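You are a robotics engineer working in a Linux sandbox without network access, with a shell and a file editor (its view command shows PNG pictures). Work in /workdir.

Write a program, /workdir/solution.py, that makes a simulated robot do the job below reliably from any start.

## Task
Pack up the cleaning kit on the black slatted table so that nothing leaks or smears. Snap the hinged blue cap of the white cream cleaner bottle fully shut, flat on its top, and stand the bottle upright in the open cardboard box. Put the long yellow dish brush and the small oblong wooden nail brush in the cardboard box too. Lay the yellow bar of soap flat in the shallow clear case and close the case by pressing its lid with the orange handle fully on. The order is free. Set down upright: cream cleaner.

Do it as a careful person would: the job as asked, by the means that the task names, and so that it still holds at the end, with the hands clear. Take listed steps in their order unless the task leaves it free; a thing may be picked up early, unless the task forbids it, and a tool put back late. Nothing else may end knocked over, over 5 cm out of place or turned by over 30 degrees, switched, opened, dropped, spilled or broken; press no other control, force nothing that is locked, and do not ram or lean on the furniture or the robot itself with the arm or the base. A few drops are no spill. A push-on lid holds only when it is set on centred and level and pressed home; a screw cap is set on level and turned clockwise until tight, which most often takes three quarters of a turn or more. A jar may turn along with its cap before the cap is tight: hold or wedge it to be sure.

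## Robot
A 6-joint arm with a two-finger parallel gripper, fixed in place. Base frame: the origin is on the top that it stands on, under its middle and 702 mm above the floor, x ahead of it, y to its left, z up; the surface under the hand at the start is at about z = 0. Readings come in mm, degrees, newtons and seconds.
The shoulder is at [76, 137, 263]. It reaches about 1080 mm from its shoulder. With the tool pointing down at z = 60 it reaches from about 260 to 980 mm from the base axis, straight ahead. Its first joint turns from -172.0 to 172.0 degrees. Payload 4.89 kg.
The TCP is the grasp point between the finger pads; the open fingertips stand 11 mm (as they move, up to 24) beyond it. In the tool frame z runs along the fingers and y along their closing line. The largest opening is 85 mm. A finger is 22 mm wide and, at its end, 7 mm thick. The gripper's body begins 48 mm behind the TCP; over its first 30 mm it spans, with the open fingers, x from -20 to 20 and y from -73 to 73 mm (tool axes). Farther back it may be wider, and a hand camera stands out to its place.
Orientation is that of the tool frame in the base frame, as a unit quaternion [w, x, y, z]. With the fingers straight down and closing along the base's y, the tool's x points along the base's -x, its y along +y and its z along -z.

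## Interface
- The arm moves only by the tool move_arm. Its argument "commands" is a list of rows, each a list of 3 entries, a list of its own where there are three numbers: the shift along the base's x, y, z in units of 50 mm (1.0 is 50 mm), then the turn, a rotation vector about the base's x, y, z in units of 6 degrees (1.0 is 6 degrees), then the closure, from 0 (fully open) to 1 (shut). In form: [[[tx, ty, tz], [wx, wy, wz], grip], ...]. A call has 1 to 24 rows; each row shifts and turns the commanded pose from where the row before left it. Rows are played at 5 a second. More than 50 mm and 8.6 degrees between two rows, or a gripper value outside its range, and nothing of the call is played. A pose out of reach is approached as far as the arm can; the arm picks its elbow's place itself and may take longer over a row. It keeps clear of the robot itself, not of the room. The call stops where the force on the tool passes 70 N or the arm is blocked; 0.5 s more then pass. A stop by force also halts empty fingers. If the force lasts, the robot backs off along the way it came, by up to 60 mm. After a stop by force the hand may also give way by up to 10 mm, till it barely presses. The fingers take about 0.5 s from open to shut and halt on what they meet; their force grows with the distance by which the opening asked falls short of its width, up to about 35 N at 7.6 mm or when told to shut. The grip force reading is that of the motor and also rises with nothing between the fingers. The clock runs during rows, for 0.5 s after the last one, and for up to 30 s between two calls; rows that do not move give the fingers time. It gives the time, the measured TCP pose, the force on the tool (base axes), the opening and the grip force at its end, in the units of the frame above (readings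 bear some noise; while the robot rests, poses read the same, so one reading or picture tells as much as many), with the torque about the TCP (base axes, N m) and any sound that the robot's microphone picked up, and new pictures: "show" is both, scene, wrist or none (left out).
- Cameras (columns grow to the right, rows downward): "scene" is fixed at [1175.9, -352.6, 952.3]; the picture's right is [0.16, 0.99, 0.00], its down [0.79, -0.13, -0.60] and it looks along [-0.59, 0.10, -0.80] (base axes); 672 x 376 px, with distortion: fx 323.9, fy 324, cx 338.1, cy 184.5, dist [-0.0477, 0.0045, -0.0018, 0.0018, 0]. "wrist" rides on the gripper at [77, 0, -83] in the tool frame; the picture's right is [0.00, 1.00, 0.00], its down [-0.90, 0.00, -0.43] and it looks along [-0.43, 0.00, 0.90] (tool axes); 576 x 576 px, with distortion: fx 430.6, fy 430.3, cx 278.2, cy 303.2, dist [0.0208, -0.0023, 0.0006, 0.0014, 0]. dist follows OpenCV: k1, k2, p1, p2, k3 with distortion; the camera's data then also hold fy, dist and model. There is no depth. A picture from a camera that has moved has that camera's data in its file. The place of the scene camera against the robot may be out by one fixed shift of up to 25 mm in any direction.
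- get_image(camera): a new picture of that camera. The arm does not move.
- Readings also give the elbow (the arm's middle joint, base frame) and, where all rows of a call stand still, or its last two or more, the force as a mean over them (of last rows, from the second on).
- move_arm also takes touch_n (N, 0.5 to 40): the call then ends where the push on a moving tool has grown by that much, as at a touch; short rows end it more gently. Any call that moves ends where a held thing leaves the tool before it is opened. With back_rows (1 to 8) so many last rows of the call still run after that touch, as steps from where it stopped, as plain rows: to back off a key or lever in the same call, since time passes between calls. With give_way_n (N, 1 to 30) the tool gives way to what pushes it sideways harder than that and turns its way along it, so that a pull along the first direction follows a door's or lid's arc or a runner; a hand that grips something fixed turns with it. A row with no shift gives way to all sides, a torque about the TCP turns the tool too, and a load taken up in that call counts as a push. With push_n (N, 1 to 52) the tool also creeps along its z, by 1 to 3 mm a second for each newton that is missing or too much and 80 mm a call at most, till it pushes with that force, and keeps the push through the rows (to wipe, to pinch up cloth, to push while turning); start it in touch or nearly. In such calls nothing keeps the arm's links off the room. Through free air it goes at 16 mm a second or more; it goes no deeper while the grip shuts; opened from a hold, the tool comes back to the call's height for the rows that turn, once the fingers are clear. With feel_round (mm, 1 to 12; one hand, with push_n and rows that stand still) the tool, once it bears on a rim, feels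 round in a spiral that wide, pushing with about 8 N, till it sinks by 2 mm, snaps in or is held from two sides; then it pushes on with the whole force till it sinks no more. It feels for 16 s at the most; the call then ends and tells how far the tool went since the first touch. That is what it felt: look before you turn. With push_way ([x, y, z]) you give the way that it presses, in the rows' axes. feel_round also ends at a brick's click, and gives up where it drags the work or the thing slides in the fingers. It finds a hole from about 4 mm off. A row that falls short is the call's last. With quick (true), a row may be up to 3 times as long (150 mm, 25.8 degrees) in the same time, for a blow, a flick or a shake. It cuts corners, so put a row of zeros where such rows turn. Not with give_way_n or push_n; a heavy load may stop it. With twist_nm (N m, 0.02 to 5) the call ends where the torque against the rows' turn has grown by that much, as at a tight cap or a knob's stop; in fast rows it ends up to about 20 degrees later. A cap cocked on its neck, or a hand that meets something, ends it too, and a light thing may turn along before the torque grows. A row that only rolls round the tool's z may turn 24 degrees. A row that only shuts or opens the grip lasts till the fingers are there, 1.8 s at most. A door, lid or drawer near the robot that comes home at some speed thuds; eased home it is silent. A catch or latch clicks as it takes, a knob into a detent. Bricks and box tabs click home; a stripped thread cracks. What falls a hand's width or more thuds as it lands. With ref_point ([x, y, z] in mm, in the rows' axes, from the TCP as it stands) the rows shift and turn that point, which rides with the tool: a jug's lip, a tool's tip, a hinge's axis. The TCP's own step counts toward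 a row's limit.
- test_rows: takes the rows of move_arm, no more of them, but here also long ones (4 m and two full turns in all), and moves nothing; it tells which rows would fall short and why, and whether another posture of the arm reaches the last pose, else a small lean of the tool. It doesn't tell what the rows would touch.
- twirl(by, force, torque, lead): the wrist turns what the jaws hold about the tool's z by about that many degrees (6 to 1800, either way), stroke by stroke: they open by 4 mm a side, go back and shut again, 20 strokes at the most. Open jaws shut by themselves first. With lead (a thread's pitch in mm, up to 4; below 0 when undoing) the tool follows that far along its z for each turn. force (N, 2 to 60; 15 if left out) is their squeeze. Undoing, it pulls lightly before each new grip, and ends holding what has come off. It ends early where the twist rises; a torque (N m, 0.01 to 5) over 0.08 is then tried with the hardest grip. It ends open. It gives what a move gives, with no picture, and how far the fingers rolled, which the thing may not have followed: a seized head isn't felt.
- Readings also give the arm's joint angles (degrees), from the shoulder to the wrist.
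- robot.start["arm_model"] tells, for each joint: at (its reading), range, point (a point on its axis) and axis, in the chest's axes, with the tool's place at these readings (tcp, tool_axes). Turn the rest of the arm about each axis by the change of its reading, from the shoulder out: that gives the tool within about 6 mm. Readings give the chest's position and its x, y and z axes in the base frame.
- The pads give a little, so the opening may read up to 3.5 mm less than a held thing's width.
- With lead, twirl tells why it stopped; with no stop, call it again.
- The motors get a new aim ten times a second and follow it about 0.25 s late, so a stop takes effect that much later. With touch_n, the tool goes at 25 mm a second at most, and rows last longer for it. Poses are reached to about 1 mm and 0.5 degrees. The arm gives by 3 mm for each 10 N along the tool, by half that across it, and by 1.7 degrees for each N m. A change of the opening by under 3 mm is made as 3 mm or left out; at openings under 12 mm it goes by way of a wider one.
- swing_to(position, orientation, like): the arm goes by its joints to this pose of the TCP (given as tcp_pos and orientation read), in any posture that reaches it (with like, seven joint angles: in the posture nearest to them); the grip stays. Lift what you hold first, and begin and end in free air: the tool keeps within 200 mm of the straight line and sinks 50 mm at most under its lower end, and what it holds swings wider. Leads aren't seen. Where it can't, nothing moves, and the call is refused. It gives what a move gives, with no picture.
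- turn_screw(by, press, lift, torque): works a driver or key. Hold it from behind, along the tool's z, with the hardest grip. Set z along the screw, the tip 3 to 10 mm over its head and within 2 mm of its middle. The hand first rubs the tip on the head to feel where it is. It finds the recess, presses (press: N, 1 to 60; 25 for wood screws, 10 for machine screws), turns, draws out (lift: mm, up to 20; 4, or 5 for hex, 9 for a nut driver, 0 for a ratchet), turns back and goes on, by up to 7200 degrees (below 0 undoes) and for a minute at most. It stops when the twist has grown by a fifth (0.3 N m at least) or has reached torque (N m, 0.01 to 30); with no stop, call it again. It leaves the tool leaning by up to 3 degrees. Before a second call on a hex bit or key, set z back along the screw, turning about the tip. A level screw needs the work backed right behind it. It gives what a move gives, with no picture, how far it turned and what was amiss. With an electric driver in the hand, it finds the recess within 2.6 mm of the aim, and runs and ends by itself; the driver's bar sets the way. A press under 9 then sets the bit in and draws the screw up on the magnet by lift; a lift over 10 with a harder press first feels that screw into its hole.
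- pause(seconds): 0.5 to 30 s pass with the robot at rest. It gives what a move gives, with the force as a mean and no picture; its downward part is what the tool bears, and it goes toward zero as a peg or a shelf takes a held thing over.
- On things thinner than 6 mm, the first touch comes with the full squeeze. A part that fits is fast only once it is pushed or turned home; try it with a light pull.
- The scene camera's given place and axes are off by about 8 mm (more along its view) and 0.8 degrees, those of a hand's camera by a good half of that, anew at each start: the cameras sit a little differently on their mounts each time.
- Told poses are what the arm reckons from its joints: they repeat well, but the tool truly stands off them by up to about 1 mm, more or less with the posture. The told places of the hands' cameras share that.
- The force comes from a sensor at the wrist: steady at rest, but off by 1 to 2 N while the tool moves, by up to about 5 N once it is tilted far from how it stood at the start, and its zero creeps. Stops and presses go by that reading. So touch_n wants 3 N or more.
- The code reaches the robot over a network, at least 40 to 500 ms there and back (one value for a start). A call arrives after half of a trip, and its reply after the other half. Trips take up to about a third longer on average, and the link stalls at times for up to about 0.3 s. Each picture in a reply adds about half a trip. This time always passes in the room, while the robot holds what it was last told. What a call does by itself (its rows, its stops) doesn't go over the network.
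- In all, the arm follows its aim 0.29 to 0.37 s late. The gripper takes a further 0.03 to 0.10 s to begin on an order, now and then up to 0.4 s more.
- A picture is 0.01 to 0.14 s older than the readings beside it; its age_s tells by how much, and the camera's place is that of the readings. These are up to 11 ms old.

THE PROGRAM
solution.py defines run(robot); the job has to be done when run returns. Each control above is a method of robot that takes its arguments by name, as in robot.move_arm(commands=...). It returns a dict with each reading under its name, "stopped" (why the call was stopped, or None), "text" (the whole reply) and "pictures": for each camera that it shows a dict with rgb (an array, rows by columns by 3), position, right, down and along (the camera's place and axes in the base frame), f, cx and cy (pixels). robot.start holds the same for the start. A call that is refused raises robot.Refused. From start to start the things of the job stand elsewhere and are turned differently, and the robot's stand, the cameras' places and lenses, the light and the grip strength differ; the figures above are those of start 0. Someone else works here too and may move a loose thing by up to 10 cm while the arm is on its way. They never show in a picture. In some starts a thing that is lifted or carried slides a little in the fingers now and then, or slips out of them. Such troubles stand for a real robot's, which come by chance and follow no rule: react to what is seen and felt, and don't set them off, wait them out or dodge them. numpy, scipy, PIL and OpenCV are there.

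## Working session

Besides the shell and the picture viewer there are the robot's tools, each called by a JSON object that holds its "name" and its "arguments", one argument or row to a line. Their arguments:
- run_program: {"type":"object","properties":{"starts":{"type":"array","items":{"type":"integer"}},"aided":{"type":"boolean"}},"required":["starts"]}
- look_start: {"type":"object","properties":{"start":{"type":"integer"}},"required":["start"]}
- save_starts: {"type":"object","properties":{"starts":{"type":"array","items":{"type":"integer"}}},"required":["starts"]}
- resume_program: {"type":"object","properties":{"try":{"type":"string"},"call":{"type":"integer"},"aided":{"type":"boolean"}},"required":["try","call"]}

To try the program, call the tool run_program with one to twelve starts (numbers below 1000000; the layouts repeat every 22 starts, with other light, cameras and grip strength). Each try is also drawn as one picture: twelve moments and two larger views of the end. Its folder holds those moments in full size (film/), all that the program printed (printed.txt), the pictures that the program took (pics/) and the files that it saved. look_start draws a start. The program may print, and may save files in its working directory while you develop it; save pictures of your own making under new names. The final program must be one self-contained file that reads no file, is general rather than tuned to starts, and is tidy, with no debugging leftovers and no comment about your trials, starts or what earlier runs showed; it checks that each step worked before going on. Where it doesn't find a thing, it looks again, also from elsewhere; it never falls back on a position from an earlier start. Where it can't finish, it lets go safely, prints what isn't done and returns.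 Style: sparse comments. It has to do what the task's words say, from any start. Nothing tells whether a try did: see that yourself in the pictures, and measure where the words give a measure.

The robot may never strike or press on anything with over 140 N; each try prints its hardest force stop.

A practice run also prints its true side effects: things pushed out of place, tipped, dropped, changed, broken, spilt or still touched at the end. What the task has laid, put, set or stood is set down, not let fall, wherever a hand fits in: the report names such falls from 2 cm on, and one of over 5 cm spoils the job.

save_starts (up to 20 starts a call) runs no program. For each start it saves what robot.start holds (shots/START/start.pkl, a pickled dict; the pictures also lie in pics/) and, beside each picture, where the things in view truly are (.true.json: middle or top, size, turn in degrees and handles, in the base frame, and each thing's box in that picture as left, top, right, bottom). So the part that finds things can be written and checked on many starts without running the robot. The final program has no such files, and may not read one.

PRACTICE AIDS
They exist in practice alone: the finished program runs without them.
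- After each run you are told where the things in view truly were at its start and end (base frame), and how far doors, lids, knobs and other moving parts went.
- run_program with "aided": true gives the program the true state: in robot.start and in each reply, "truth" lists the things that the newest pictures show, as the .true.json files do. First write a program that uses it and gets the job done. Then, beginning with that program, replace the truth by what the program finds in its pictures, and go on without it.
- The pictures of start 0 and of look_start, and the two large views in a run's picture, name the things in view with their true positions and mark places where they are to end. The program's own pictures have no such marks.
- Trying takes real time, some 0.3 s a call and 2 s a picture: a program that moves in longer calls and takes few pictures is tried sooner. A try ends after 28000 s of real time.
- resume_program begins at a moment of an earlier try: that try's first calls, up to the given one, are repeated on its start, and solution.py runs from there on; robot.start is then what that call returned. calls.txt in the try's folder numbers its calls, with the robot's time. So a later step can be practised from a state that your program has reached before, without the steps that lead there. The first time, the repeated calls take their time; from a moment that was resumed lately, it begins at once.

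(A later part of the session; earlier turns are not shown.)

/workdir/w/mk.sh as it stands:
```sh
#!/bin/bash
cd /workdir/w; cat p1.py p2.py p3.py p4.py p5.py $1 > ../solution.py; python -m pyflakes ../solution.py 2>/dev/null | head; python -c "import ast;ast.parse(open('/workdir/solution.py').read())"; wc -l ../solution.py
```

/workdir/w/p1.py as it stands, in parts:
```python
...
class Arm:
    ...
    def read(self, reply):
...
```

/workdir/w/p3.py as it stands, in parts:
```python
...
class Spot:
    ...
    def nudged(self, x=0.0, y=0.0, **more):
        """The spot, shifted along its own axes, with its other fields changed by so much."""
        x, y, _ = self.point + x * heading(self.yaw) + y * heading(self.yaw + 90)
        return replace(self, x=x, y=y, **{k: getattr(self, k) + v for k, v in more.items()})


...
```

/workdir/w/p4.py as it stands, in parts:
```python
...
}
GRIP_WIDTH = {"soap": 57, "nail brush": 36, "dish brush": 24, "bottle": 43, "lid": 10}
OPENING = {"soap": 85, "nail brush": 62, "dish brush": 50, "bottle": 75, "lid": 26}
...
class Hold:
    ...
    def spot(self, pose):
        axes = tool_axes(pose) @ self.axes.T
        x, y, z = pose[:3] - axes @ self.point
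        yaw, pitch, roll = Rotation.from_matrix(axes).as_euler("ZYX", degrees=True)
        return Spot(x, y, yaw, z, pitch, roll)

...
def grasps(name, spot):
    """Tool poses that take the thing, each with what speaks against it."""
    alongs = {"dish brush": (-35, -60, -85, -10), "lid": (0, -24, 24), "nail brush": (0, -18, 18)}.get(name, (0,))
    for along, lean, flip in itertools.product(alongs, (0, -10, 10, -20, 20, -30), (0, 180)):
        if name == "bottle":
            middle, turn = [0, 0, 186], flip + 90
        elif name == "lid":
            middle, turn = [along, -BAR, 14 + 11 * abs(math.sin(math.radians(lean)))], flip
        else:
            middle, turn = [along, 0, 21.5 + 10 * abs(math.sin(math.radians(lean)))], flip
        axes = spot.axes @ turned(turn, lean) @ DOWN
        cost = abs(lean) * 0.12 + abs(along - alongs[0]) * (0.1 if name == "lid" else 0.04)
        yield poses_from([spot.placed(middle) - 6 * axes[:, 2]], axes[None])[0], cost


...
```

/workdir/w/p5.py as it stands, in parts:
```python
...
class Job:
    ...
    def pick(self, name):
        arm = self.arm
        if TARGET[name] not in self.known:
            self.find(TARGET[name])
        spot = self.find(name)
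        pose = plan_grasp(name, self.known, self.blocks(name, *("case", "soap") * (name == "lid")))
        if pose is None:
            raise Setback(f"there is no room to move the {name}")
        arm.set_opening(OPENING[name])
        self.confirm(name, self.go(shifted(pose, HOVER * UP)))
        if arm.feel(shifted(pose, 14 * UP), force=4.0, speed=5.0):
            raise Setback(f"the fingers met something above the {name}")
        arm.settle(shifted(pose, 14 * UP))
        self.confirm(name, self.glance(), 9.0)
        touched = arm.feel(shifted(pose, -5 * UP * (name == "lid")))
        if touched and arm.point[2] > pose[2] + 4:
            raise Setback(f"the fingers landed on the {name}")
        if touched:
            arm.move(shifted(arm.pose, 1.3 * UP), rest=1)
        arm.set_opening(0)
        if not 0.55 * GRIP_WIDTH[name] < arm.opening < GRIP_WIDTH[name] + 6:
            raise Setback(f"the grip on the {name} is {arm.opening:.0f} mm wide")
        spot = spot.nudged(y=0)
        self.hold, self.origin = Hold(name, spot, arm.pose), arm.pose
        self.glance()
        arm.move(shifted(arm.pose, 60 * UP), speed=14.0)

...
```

View /workdir/w/sheet.png

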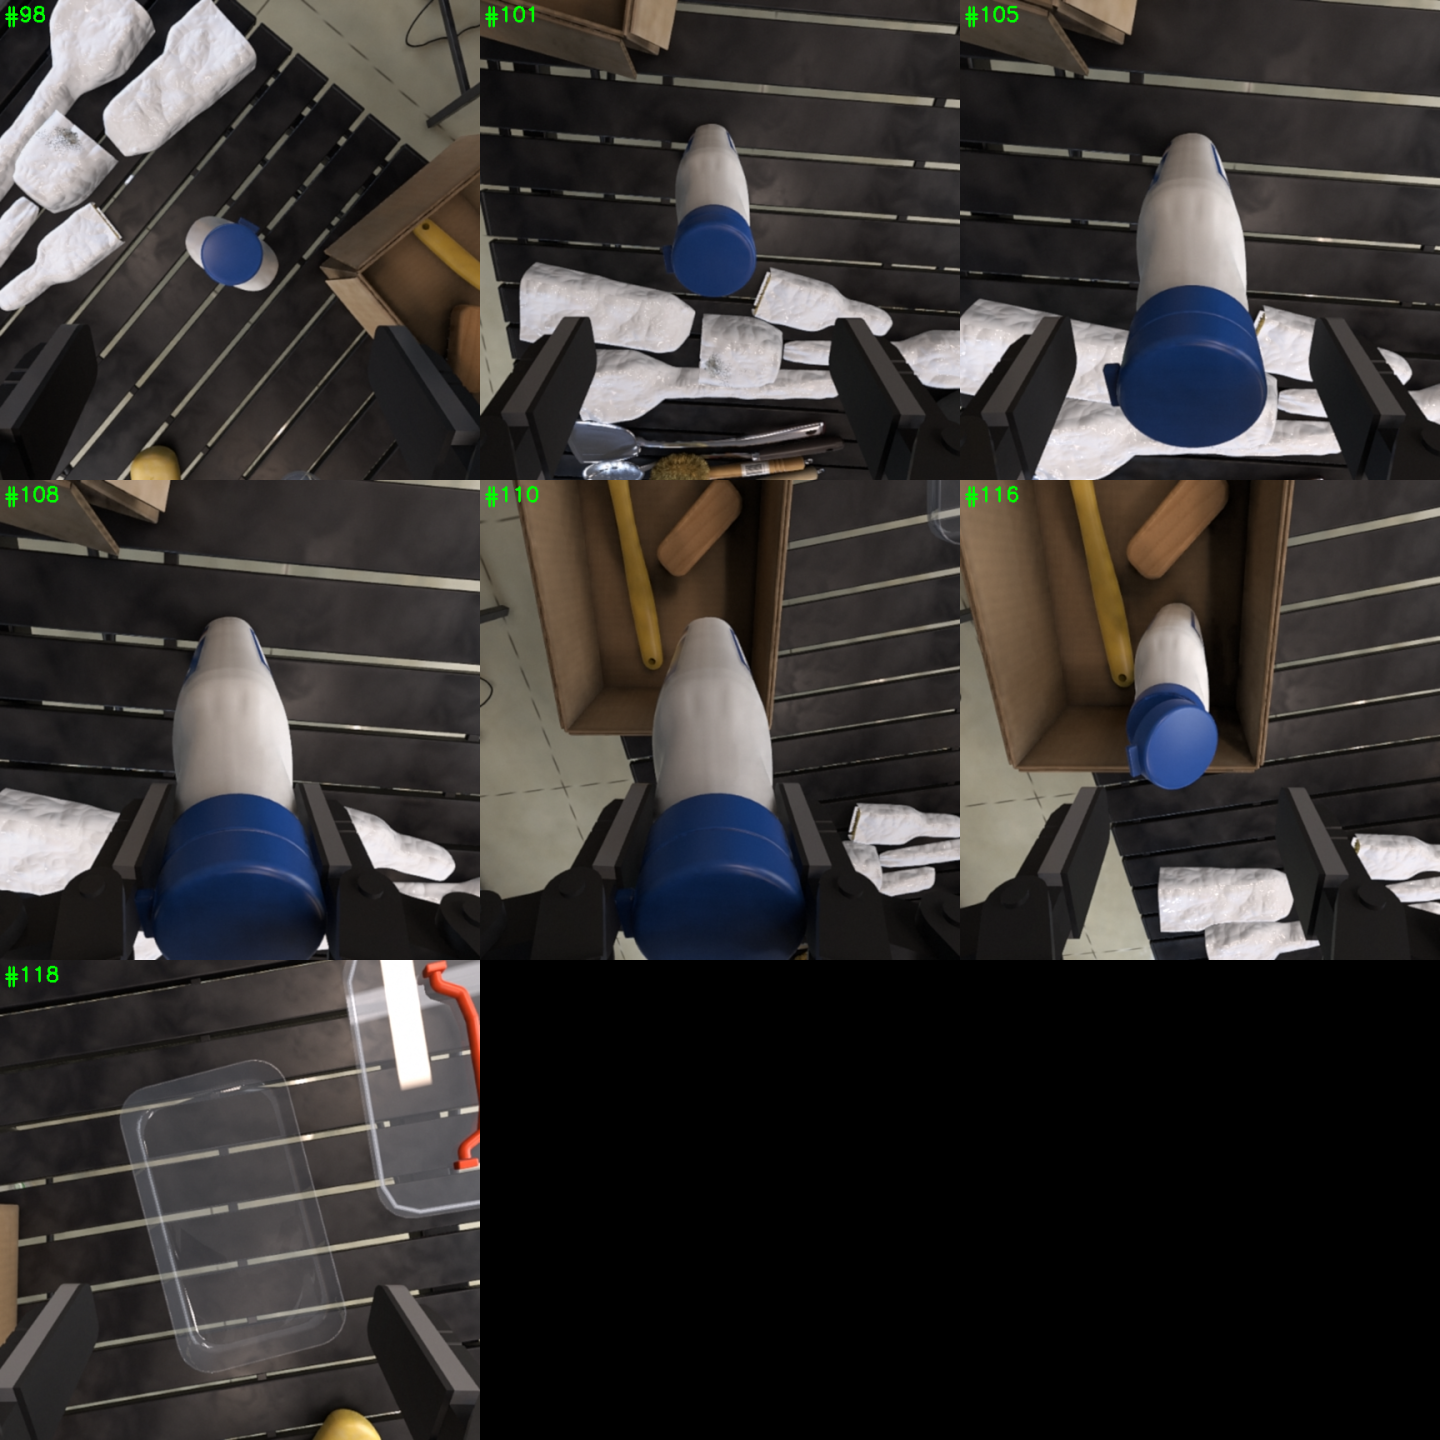

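```bash
cd /workdir/w; python - <<'E'
s=open('p4.py').read()
s=s.replace("middle, turn = [0, 0, 186], flip + 90","middle, turn = [0, 0, 203], flip").replace('"bottle": 43, "lid": 10}','"bottle": 40, "lid": 10}')
open('p4.py','w').write(s)
s=open('p5.py').read()
s=s.replace("        spot = spot.nudged(y=0)\n","")
open('p5.py','w').write(s)
E
./mk.sh dev.py
```

```text
1238 ../solution.py
```

{"name": "run_program", "arguments": {
  "starts": [1,2,3,4,5,6,7,8],
  "aided": true
}}

```text
start 1: the program ran to its end; ended at 453 s after 176 calls; force stops 0; side effects: none; picture: runs/016_start1/film.png
truly, at the start (base frame, mm): cream cleaner flip lid middle [498.0, -34.0, 224.0], turned to 110.0 degrees (shut 0.0, open 150.0); cream cleaner middle [522.0, -54.0, 103.0], turned 50.0 degrees; carton top [821.0, -11.0, 6.0], turned -50.0 degrees; dish brush middle [257.0, -232.0, 20.0], turned -45.0 degrees; dispatch carton middle [820.0, -14.0, 65.0], turned -50.0 degrees; nail brush middle [534.0, -180.0, 17.0], turned 48.0 degrees; bar of soap middle [366.0, -223.0, 15.0], turned -66.0 degrees; clear case top [709.0, -274.0, 4.0], turned -52.0 degrees; clear case middle [709.0, -274.0, 17.0], turned -52.0 degrees
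truly, at the end (base frame, mm): cream cleaner flip lid middle [764.0, 6.0, 216.0], turned to -0.0 degrees (shut 0.0, open 150.0); cream cleaner middle [764.0, 6.0, 109.0], turned -20.0 degrees; carton top [821.0, -11.0, 6.0], turned -50.0 degrees; dish brush middle [842.0, 21.0, 26.0], turned -39.0 degrees; dispatch carton middle [820.0, -14.0, 65.0], turned -50.0 degrees; nail brush middle [834.0, -58.0, 23.0], turned -95.0 degrees; bar of soap middle [710.0, -273.0, 19.0], turned -82.0 degrees; clear case top [709.0, -274.0, 4.0], turned -52.0 degrees; clear case middle [709.0, -274.0, 17.0], turned -52.0 degrees; case handle middle [695.0, -286.0, 43.0], turned to 0.4 degrees (shut 0.0, open 180.0); clear case lid middle [707.0, -276.0, 35.0], turned -52.0 degrees
truly, parts that move: cream cleaner flip lid turns from 0 (shut) to 150 (open) degrees: 110 at the start, -0 to 110 on the way, -0 at the end; case handle turns from 0 (shut) to 180 (open) degrees: -0 at the start, -0 to 5.6 on the way, 0.4 at the end
dish brush: stopped in row 7: the held thing left the tool; the commanded pose is now the measured one

start 2: the program ran to its end; ended at 1239 s after 380 calls; force stops 0; side effects: cream cleaner tipped; clear case lid on the floor; clear case was pushed out of place; carton was pushed out of place; cream cleaner was dropped, not set down; cream cleaner was let fall 13 cm into its place; picture: runs/016_start2/film.png
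truly, at the start (base frame, mm): cream cleaner flip lid middle [494.0, 4.0, 224.0], turned to 110.0 degrees (shut 0.0, open 150.0); cream cleaner middle [473.0, 26.0, 103.0], turned -138.0 degrees; carton top [782.0, -41.0, 6.0], turned 134.0 degrees; dish brush middle [189.0, -276.0, 20.0], turned -82.0 degrees; dispatch carton middle [783.0, -37.0, 65.0], turned 134.0 degrees; nail brush middle [378.0, -526.0, 17.0], turned 47.0 degrees; bar of soap middle [477.0, -266.0, 15.0], turned 131.0 degrees; clear case top [714.0, -324.0, 4.0], turned -29.0 degrees; clear case middle [714.0, -324.0, 17.0], turned -29.0 degrees
truly, at the end (base frame, mm): cream cleaner flip lid middle [317.0, -163.0, 39.0], turned to 0.0 degrees (shut 0.0, open 150.0); cream cleaner middle [384.0, -79.0, 39.0], turned 139.0 degrees; carton top [485.0, -483.0, 6.0], turned 48.0 degrees; dish brush middle [451.0, -442.0, 26.0], turned -119.0 degrees; dispatch carton middle [488.0, -484.0, 65.0], turned 48.0 degrees; nail brush middle [367.0, -505.0, 24.0], turned 48.0 degrees; bar of soap middle [470.0, -266.0, 15.0], turned 124.0 degrees; clear case top [297.0, -435.0, 4.0], turned -132.0 degrees; clear case middle [297.0, -435.0, 17.0], turned -132.0 degrees
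truly, parts that move: cream cleaner flip lid turns from 0 (shut) to 150 (open) degrees: 110 at the start, -0 to 110 on the way, 0 at the end; case handle turns from 0 (shut) to 180 (open) degrees: -0 at the start, -0 to -0 on the way, -0 at the end
nail brush: the nail brush came to bear 65 mm too high
nail brush: the nail brush was not found
nail brush: the nail brush was not found
bottle: the bottle came to bear 18 mm too high
bottle: stopped in row 5: the held thing left the tool; the commanded pose is now the measured one
bottle: the bottle was not found
soap: the case was not found
soap: the case was not found
soap: the case was not found
lid: the case was not found
lid: the case was not found
lid: the case was not found

start 3: the program ran to its end; ended at 469 s after 194 calls; force stops 0; side effects: none; picture: runs/016_start3/film.png
truly, at the start (base frame, mm): cream cleaner flip lid middle [480.0, -19.0, 224.0], turned to 110.0 degrees (shut 0.0, open 150.0); cream cleaner middle [501.0, 3.0, 103.0], turned 136.0 degrees; dish brush middle [267.0, -276.0, 19.0], turned 153.0 degrees; dispatch carton middle [808.0, -8.0, 65.0], turned 137.0 degrees; nail brush middle [569.0, -138.0, 17.0], turned -176.0 degrees; bar of soap middle [349.0, -184.0, 15.0], turned -72.0 degrees; clear case top [740.0, -329.0, 4.0], turned 167.0 degrees; clear case middle [740.0, -329.0, 17.0], turned 167.0 degrees
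truly, at the end (base frame, mm): cream cleaner flip lid middle [712.0, 12.0, 216.0], turned to -0.0 degrees (shut 0.0, open 150.0); cream cleaner middle [712.0, 12.0, 109.0], turned 141.0 degrees; dispatch carton middle [808.0, -8.0, 65.0], turned 137.0 degrees; nail brush middle [787.0, -31.0, 23.0], turned -88.0 degrees; bar of soap middle [742.0, -328.0, 19.0], turned -43.0 degrees; clear case top [741.0, -329.0, 4.0], turned 167.0 degrees; clear case middle [741.0, -329.0, 17.0], turned 167.0 degrees; case handle middle [737.0, -346.0, 43.0], turned to 2.4 degrees (shut 0.0, open 180.0); clear case lid middle [741.0, -331.0, 35.0], turned -13.0 degrees; utensil crock middle [1082.0, -205.0, 80.0], turned -45.0 degrees
truly, parts that move: cream cleaner flip lid turns from 0 (shut) to 150 (open) degrees: 110 at the start, 0 to 110 on the way, -0 at the end; case handle turns from 0 (shut) to 180 (open) degrees: -0 at the start, -0 to 12.5 on the way, 2.4 at the end
soap: the soap is not where it was

start 4: the program ran to its end; ended at 995 s after 304 calls; force stops 0; side effects: none; picture: runs/016_start4/film.png
truly, at the start (base frame, mm): cream cleaner flip lid middle [543.0, 9.0, 224.0], turned to 110.0 degrees (shut 0.0, open 150.0); cream cleaner middle [520.0, 30.0, 103.0], turned -132.0 degrees; carton top [824.0, -85.0, 6.0], turned -54.0 degrees; dish brush middle [267.0, -404.0, 20.0], turned 139.0 degrees; dispatch carton middle [823.0, -89.0, 65.0], turned -54.0 degrees; nail brush middle [437.0, -143.0, 17.0], turned -66.0 degrees; bar of soap middle [331.0, -264.0, 15.0], turned 44.0 degrees; clear case top [649.0, -305.0, 4.0], turned 158.0 degrees; clear case middle [649.0, -305.0, 17.0], turned 158.0 degrees; flat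 brush middle [340.0, 57.0, 13.0], turned 34.0 degrees; flat brush sleeve middle [338.0, 55.0, 8.0]
truly, at the end (base frame, mm): cream cleaner flip lid middle [854.0, -194.0, 216.0], turned to 0.0 degrees (shut 0.0, open 150.0); cream cleaner middle [854.0, -194.0, 109.0], turned -147.0 degrees; carton top [824.0, -85.0, 6.0], turned -54.0 degrees; dish brush middle [849.0, -52.0, 26.0], turned -43.0 degrees; dispatch carton middle [823.0, -89.0, 65.0], turned -54.0 degrees; nail brush middle [809.0, -116.0, 23.0], turned -99.0 degrees; bar of soap middle [649.0, -304.0, 19.0], turned 8.0 degrees; clear case top [649.0, -305.0, 4.0], turned 158.0 degrees; clear case middle [649.0, -305.0, 17.0], turned 158.0 degrees
truly, parts that move: cream cleaner flip lid turns from 0 (shut) to 150 (open) degrees: 110 at the start, -0 to 110 on the way, 0 at the end; case handle turns from 0 (shut) to 180 (open) degrees: -0 at the start, -0 to 29.6 on the way, 19.7 at the end
dish brush: the dish brush is not where it was
dish brush: the box does not stay in its place
lid: stopped in row 6: the held thing left the tool; the commanded pose is now the measured one
lid: the lid did not snap on
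lid: the case was not found

start 5: the program ran to its end; ended at 1063 s after 352 calls; force stops 0; side effects: none; picture: runs/016_start5/film.png
truly, at the start (base frame, mm): cream cleaner flip lid middle [463.0, -43.0, 224.0], turned to 110.0 degrees (shut 0.0, open 150.0); cream cleaner middle [438.0, -60.0, 103.0], turned -56.0 degrees; carton top [765.0, 6.0, 6.0], turned 146.0 degrees; dish brush middle [245.0, -386.0, 20.0], turned 180.0 degrees; dispatch carton middle [765.0, 9.0, 65.0], turned 146.0 degrees; nail brush middle [582.0, -248.0, 17.0], turned 73.0 degrees; bar of soap middle [465.0, -296.0, 15.0], turned -130.0 degrees; clear case top [710.0, -374.0, 4.0], turned 64.0 degrees; clear case middle [710.0, -374.0, 17.0], turned 64.0 degrees
truly, at the end (base frame, mm): cream cleaner flip lid middle [761.0, -20.0, 216.0], turned to -0.0 degrees (shut 0.0, open 150.0); cream cleaner middle [762.0, -19.0, 109.0], turned -64.0 degrees; dish brush middle [304.0, -388.0, 20.0], turned 180.0 degrees; dispatch carton middle [765.0, 9.0, 65.0], turned 146.0 degrees; nail brush middle [801.0, 4.0, 23.0], turned 103.0 degrees; bar of soap middle [710.0, -375.0, 19.0], turned -146.0 degrees; clear case top [710.0, -375.0, 4.0], turned 64.0 degrees; clear case middle [710.0, -375.0, 17.0], turned 64.0 degrees; case handle middle [694.0, -367.0, 43.0], turned to 0.4 degrees (shut 0.0, open 180.0); clear case lid middle [708.0, -374.0, 35.0], turned -116.0 degrees; utensil crock middle [1047.0, -240.0, 80.0], turned -45.0 degrees
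truly, parts that move: cream cleaner flip lid turns from 0 (shut) to 150 (open) degrees: 110 at the start, -0 to 110 on the way, -0 at the end; case handle turns from 0 (shut) to 180 (open) degrees: -0 at the start, -0 to 0.4 on the way, 0.4 at the end
dish brush: the box does not stay in its place
dish brush: the box does not stay in its place
dish brush: stopped in row 7: the held thing left the tool; the commanded pose is now the measured one
nail brush: stopped in row 20: the held thing left the tool; the commanded pose is now the measured one
nail brush: the nail brush was not found
nail brush: the nail brush was not found
bottle: stopped in row 6: the held thing left the tool; the commanded pose is now the measured one

start 6: the program ran to its end; ended at 420 s after 160 calls; force stops 0; side effects: none; picture: runs/016_start6/film.png
truly, at the start (base frame, mm): cream cleaner flip lid middle [559.0, -4.0, 224.0], turned to 110.0 degrees (shut 0.0, open 150.0); cream cleaner middle [540.0, 20.0, 103.0], turned -142.0 degrees; carton top [806.0, -85.0, 6.0], turned -45.0 degrees; dish brush middle [280.0, -393.0, 20.0], turned -53.0 degrees; dispatch carton middle [806.0, -88.0, 65.0], turned -45.0 degrees; nail brush middle [423.0, -112.0, 17.0], turned 28.0 degrees; bar of soap middle [372.0, -259.0, 15.0], turned -155.0 degrees; clear case top [635.0, -345.0, 4.0], turned 151.0 degrees; clear case middle [635.0, -345.0, 17.0], turned 151.0 degrees; laundry brush middle [363.0, 167.0, 36.0], turned 50.0 degrees; laundry brush sleeve middle [362.0, 165.0, 16.0]; flat brush middle [340.0, 57.0, 13.0], turned 34.0 degrees
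truly, at the end (base frame, mm): cream cleaner flip lid middle [721.0, -51.0, 216.0], turned to -0.0 degrees (shut 0.0, open 150.0); cream cleaner middle [721.0, -52.0, 109.0], turned 166.0 degrees; carton top [806.0, -85.0, 6.0], turned -45.0 degrees; dish brush middle [835.0, -58.0, 26.0], turned -38.0 degrees; dispatch carton middle [806.0, -88.0, 65.0], turned -45.0 degrees; nail brush middle [796.0, -117.0, 23.0], turned 90.0 degrees; bar of soap middle [634.0, -347.0, 19.0], turned -179.0 degrees; clear case top [635.0, -346.0, 4.0], turned 150.0 degrees; clear case middle [635.0, -346.0, 17.0], turned 150.0 degrees; case handle middle [626.0, -361.0, 43.0], turned to 0.5 degrees (shut 0.0, open 180.0); clear case lid middle [634.0, -348.0, 35.0], turned -30.0 degrees
truly, parts that move: cream cleaner flip lid turns from 0 (shut) to 150 (open) degrees: 110 at the start, -0 to 110 on the way, -0 at the end; case handle turns from 0 (shut) to 180 (open) degrees: -0 at the start, -0 to 0.8 on the way, 0.5 at the end

start 7: the program ran to its end; ended at 461 s after 179 calls; force stops 0; side effects: none; picture: runs/016_start7/film.png
truly, at the start (base frame, mm): cream cleaner flip lid middle [518.0, 90.0, 224.0], turned to 110.0 degrees (shut 0.0, open 150.0); cream cleaner middle [549.0, 86.0, 103.0], turned 84.0 degrees; carton top [793.0, -12.0, 6.0], turned -39.0 degrees; dish brush middle [344.0, -372.0, 20.0], turned -112.0 degrees; dispatch carton middle [793.0, -16.0, 65.0], turned -39.0 degrees; nail brush middle [647.0, -412.0, 17.0], turned 148.0 degrees; bar of soap middle [452.0, -214.0, 15.0], turned 141.0 degrees; clear case top [707.0, -283.0, 4.0], turned -45.0 degrees; clear case middle [707.0, -283.0, 17.0], turned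 -45.0 degrees
truly, at the end (base frame, mm): cream cleaner flip lid middle [741.0, -19.0, 216.0], turned to -0.0 degrees (shut 0.0, open 150.0); cream cleaner middle [741.0, -19.0, 109.0], turned 109.0 degrees; carton top [793.0, -12.0, 6.0], turned -39.0 degrees; dish brush middle [807.0, 27.0, 26.0], turned -28.0 degrees; dispatch carton middle [793.0, -16.0, 65.0], turned -39.0 degrees; nail brush middle [828.0, -73.0, 23.0], turned 96.0 degrees; bar of soap middle [708.0, -284.0, 19.0], turned 165.0 degrees; clear case top [708.0, -282.0, 4.0], turned -45.0 degrees; clear case middle [708.0, -282.0, 17.0], turned -45.0 degrees; case handle middle [696.0, -295.0, 43.0], turned to 0.5 degrees (shut 0.0, open 180.0); clear case lid middle [707.0, -284.0, 35.0], turned -45.0 degrees
truly, parts that move: cream cleaner flip lid turns from 0 (shut) to 150 (open) degrees: 110 at the start, 0 to 110 on the way, -0 at the end; case handle turns from 0 (shut) to 180 (open) degrees: -0 at the start, -0 to 0.6 on the way, 0.5 at the end
dish brush: the dish brush is not where it was
bottle: stopped in row 6: the held thing left the tool; the commanded pose is now the measured one

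start 8: the program ran to its end; ended at 785 s after 251 calls; force stops 0; side effects: none; picture: runs/016_start8/film.png
truly, at the start (base frame, mm): cream cleaner flip lid middle [389.0, 5.0, 224.0], turned to 110.0 degrees (shut 0.0, open 150.0); cream cleaner middle [393.0, -25.0, 103.0], turned 7.0 degrees; carton top [763.0, -19.0, 6.0], turned 128.0 degrees; dish brush middle [166.0, -373.0, 20.0], turned 141.0 degrees; dispatch carton middle [764.0, -15.0, 65.0], turned 128.0 degrees; nail brush middle [356.0, -281.0, 17.0], turned 54.0 degrees; bar of soap middle [496.0, -174.0, 15.0], turned 72.0 degrees; clear case top [672.0, -318.0, 4.0], turned -45.0 degrees; clear case middle [672.0, -318.0, 17.0], turned -45.0 degrees; flat brush middle [340.0, 57.0, 13.0], turned 34.0 degrees; flat brush sleeve middle [338.0, 55.0, 8.0]; laundry brush middle [363.0, 167.0, 36.0], turned 50.0 degrees
truly, at the end (base frame, mm): cream cleaner flip lid middle [804.0, -120.0, 216.0], turned to -0.0 degrees (shut 0.0, open 150.0); cream cleaner middle [804.0, -120.0, 109.0], turned 38.0 degrees; dish brush middle [784.0, 12.0, 26.0], turned -43.0 degrees; dispatch carton middle [764.0, -15.0, 65.0], turned 128.0 degrees; nail brush middle [750.0, -48.0, 23.0], turned 83.0 degrees; bar of soap middle [671.0, -318.0, 19.0], turned 105.0 degrees; clear case top [672.0, -319.0, 4.0], turned -45.0 degrees; clear case middle [672.0, -319.0, 17.0], turned -45.0 degrees; case handle middle [659.0, -332.0, 43.0], turned to 1.2 degrees (shut 0.0, open 180.0); clear case lid middle [670.0, -321.0, 35.0], turned -45.0 degrees
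truly, parts that move: cream cleaner flip lid turns from 0 (shut) to 150 (open) degrees: 110 at the start, -0 to 110 on the way, -0 at the end; case handle turns from 0 (shut) to 180 (open) degrees: -0 at the start, -0 to 8.5 on the way, 1.2 at the end
dish brush: the box does not stay in its place
nail brush: the nail brush is not where it was
```

```bash
cd /workdir; cut -c1-230 runs/016_start2/dev.txt | head -90
```

```text
#11 t40 take_stock [-0.2  4.8  2.8  0.   0.4  0.2] box(784.5 -39.6 0.0 y-46.5 p0.0 r0.0 sw0 s0.90) bottle(476.7 25.4 0.0 y104.3 p0.0 r0.0 sw69 s0.61) lid(567.9 -577.9 14.0 y315.3 p0.0 r-4.0 sw0 s0.88) soap(477.1 -266.2 0.0 y131.3 
#13 t49 search box (783.5 -40.3 0.0 y-46.3 p0.0 r0.0 sw0 s0.98) T[783.0, -37.0, 65.0] y134.0 t0
#15 t56 search dish brush (188.5 -276.0 0.0 y-82.5 p0.0 r0.0 sw0 s0.90) T[189.0, -276.0, 20.0] y-82.0 t0
#17 t61 confirm dish brush d=[ 0.5 -0.2] dyaw -0.0 s0.98
#22 t70 confirm dish brush d=[ 0.  -0.3] dyaw -0.0 s0.98
#26 t78 pick dish brush open 24.3 pose [ 184.1 -242.7   29.2  -82.3   10.1   -0.3] hold [-33.6  -0.   29.2]
#28 t86 target_moved False held (802.7 -7.9 168.6 y-36.5 p-0.1 r14.2 sw0 s0.00) T[801.0, -11.0, 186.0] y-36.0 t14
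#28 t86 bring [771.4   5.9  37.1 -33.7   9.7  13.9]
#31 t97 lower -1.4
      moved dish brush [800.0, -11.0, 28.0] -> [804.0, -7.0, 26.0] -37.0 -36.0 tcp [771.8   6.3  35.7]
#34 t103 let_go dish brush (802.9 -7.9 7.3 y-36.4 p0.0 r0.0 sw0 s0.00) T[803.0, -7.0, 26.0] y-36.0 t0
#36 t109 search box (783.4 -40.6 0.0 y133.4 p0.0 r0.0 sw0 s0.97) T[783.0, -37.0, 65.0] y134.0 t0
#38 t115 search nail brush (378.7 -526.0 0.0 y-133.2 p0.0 r0.0 sw0 s0.96) T[378.0, -526.0, 17.0] y47.0 t0
#40 t122 confirm nail brush d=[ 2.2 -0.5] dyaw -0.3 s0.98
#45 t132 confirm nail brush d=[ 3.  -0.4] dyaw -0.0 s0.85
#49 t140 pick nail brush open 36.1 pose [ 368.1 -537.8   31.  -133.1  -20.2    0.4] hold [15.9  0.3 31. ]
      moved dish brush [803.0, -7.0, 26.0] -> [825.0, 27.0, 26.0] -36.0 -36.0 tcp [ 738.6 -138.6  191.2]
      moved dispatch carton [783.0, -37.0, 65.0] -> [805.0, -2.0, 65.0] 134.0 134.0 tcp [ 738.6 -138.6  191.2]
      moved dish brush [825.0, 27.0, 26.0] -> [859.0, 64.0, 26.0] -36.0 -25.0 tcp [ 810.1 -119.2  196.3]
      moved dispatch carton [805.0, -2.0, 65.0] -> [845.0, 31.0, 65.0] 134.0 146.0 tcp [ 810.1 -119.2  196.3]
#51 t148 target_moved True held (810.1 -103.3 165.3 y-91.3 p0.1 r-0.0 sw0 s0.00) T[810.0, -116.0, 148.0] y89.0 t57
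#52 t152 search box (846.3 27.4 0.0 y145.6 p0.0 r0.0 sw0 s0.96) T[845.0, 31.0, 65.0] y146.0 t0
#53 t154 search box (846.3 28.6 0.0 y-34.4 p0.0 r0.0 sw0 s0.86) T[845.0, 31.0, 65.0] y146.0 t0
#55 t162 target_moved False held (853.7 37.7 165.7 y-4.7 p-0.5 r-0.2 sw0 s0.00) T[867.0, 37.0, 148.0] y176.0 t57
#55 t162 bring [868.9  37.6  37.   -4.4 -20.2   0.4]
      moved dish brush [858.0, 63.0, 26.0] -> [861.0, 68.0, 26.0] -25.0 -26.0 tcp [869.8  37.  101.8]
#56 t167 lower 64.8
      moved dish brush [860.0, 67.0, 26.0] -> [532.0, -387.0, 26.0] -26.0 -90.0 tcp [ 508.4 -483.5  139.5]
      moved dispatch carton [845.0, 31.0, 65.0] -> [587.0, -403.0, 65.0] 146.0 79.0 tcp [ 508.4 -483.5  139.5]
      moved bar of soap [477.0, -266.0, 15.0] -> [471.0, -266.0, 15.0] 131.0 126.0 tcp [ 508.4 -483.5  139.5]
      moved clear case [714.0, -324.0, 17.0] -> [375.0, -467.0, 17.0] -29.0 -108.0 tcp [ 508.4 -483.5  139.5]
      #58 ['heard: thud, thud'] None [ 508.4 -483.5  139.5] open 36.1
      moved dish brush [532.0, -387.0, 26.0] -> [454.0, -448.0, 35.0] -90.0 -118.0 tcp [ 370.6 -537.9  131.4]
      moved dispatch carton [587.0, -403.0, 65.0] -> [495.0, -485.0, 65.0] 79.0 51.0 tcp [ 370.6 -537.9  131.4]
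      moved clear case [375.0, -467.0, 17.0] -> [303.0, -442.0, 17.0] -108.0 -129.0 tcp [ 370.6 -537.9  131.4]
#60 t180 lower 100.2
      moved dish brush [453.0, -448.0, 34.0] -> [450.0, -441.0, 26.0] -118.0 -120.0 tcp [ 368.1 -538.   130. ]
      moved dispatch carton [494.0, -486.0, 65.0] -> [489.0, -484.0, 65.0] 50.0 49.0 tcp [ 368.1 -538.   130. ]
      moved nail brush [376.0, -534.0, 81.0] -> [371.0, -527.0, 81.0] 43.0 47.0 tcp [ 368.1 -538.   130. ]
      moved clear case [302.0, -441.0, 17.0] -> [297.0, -435.0, 17.0] -129.0 -132.0 tcp [ 368.1 -538.   130. ]
#63 t186 let_go nail brush (380.0 -526.4 100.3 y-133.5 p0.0 r0.0 sw0 s0.00) T[371.0, -527.0, 81.0] y47.0 t43
#67 t197 search box None T[489.0, -484.0, 65.0] y49.0 t0
#68 t199 search box None T[489.0, -484.0, 65.0] y49.0 t0
#80 t245 search box (487.4 -482.9 0.0 y-131.6 p0.0 r0.0 sw0 s0.89) T[489.0, -484.0, 65.0] y49.0 t0
#82 t249 search nail brush None T[371.0, -527.0, 81.0] y47.0 t43
#83 t252 search nail brush None T[371.0, -527.0, 81.0] y47.0 t43
  !! #103 pick ['nail brush'] the nail brush was not found
#107 t328 search box (487.4 -482.8 0.0 y-131.4 p0.0 r0.0 sw0 s0.90) T[489.0, -484.0, 65.0] y49.0 t0
#109 t332 search nail brush None T[371.0, -527.0, 81.0] y47.0 t43
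#110 t336 search nail brush None T[371.0, -527.0, 81.0] y47.0 t43
  !! #131 pick ['nail brush'] the nail brush was not found
#135 t418 search bottle (473.4 27.2 0.0 y131.6 p0.0 r0.0 sw110 s0.97) T[473.0, 26.0, 103.0] y-138.0 t0
#137 t422 confirm bottle d=[-0.3 -0.1] dyaw 1.1 s0.97
#139 t428 confirm bottle d=[0.  0.1] dyaw 2.9 s0.94
      #145 ['heard: click'] None [470.3  29.9 238.9] open 0.0
#148 t447 press (True, np.float64(2.4000000000000057)) z 238.6
#151 t453 search bottle (473.3 27.3 0.0 y131.2 p0.0 r0.0 sw0 s0.90) T[473.0, 26.0, 103.0] y-138.0 t0
#153 t459 search box (487.3 -482.8 0.0 y-131.6 p0.0 r0.0 sw0 s0.90) T[489.0, -484.0, 65.0] y49.0 t0
#155 t465 search bottle (473.4 27.5 0.0 y131.1 p0.0 r0.0 sw0 s0.90) T[473.0, 26.0, 103.0] y-138.0 t0
#157 t471 confirm bottle d=[0.4 1. ] dyaw 2.7 s0.93
#162 t481 confirm bottle d=[0.2 1.1] dyaw 1.1 s0.89
#166 t489 pick bottle open 39.5 pose [473.8  26.9 209.9 131.    0.3  -0.1] hold [ -0.7   0.1 209.9]
#167 t494 target_moved False held (518.9 -382.2 165.0 y108.4 p-0.3 r0.1 sw0 s0.00) T[520.0, -383.0, 268.0] y-161.0 t0
#167 t494 bring [ 519.7 -383.8  215.9  108.3    0.3   -0.1]
      moved nail brush [371.0, -527.0, 81.0] -> [367.0, -505.0, 24.0] 47.0 48.0 tcp [ 520.1 -384.   234.4]
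#169 t503 lower 18.5
#173 t519 lower 0.5
#176 t525 let_go bottle (473.2 27.4 0.5 y130.8 p0.0 r0.0 sw0 s0.00) T[474.0, 28.0, 103.0] y-135.0 t0
#180 t533 search box (486.4 -482.8 0.0 y-131.8 p0.0 r0.0 sw0 s0.90) T[488.0, -484.0, 65.0] y48.0 t0
#182 t539 search bottle (473.2 28.4 0.5 y133.4 p0.0 r0.0 sw0 s0.89) T[474.0, 28.0, 103.0] y-135.0 t0
#184 t544 confirm bottle d=[0.1 0.3] dyaw 2.8 s0.93
#188 t552 confirm bottle d=[0.2 0.5] dyaw 0.1 s0.89
#192 t560 pick bottle open 39.5 pose [473.4  28.  209.  133.3  -0.4   0. ] hold [ -0.5   0.2 208.5]
      #193 [] stopped in row 5: the held thing left the tool; the commanded pose is now the measured one [473.7  28.4 332.9] open 0.0
  !! #193 bring [] stopped in row 5: the held thing left the tool; the commanded pose is now the measured one
      moved cream cleaner [386.0, -74.0, 48.0] -> [384.0, -79.0, 39.0] 160.0 139.0 tcp [473.7  28.4 332.6]
#197 t570 search box (486.2 -483.0 0.0 y-131.7 p0.0 r0.0 sw0 s0.89) T[488.0, -484.0, 65.0] y48.0 t0
#199 t576 search bottle None T[384.0, -79.0, 39.0] y139.0 t90
#200 t579 search bottle None T[384.0, -79.0, 39.0] y139.0 t90
  !! #221 pick ['bottle'] the bottle was not found
#225 t664 search case None T[297.0, -435.0, 17.0] y-132.0 t0
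#226 t668 search case None T[297.0, -435.0, 17.0] y-132.0 t0
#251 t755 search case None T[297.0, -435.0, 17.0] y-132.0 t0
#252 t759 search case None T[297.0, -435.0, 17.0] y-132.0 t0
#277 t846 search case None T[297.0, -435.0, 17.0] y-132.0 t0
#278 t850 search case None T[297.0, -435.0, 17.0] y-132.0 t0
#303 t961 search case None T[297.0, -435.0, 17.0] y-132.0 t0
#304 t965 search case None T[297.0, -435.0, 17.0] y-132.0 t0
#328 t1053 search case None T[297.0, -435.0, 17.0] y-132.0 t0
#329 t1057 search case None T[297.0, -435.0, 17.0] y-132.0 t0
```

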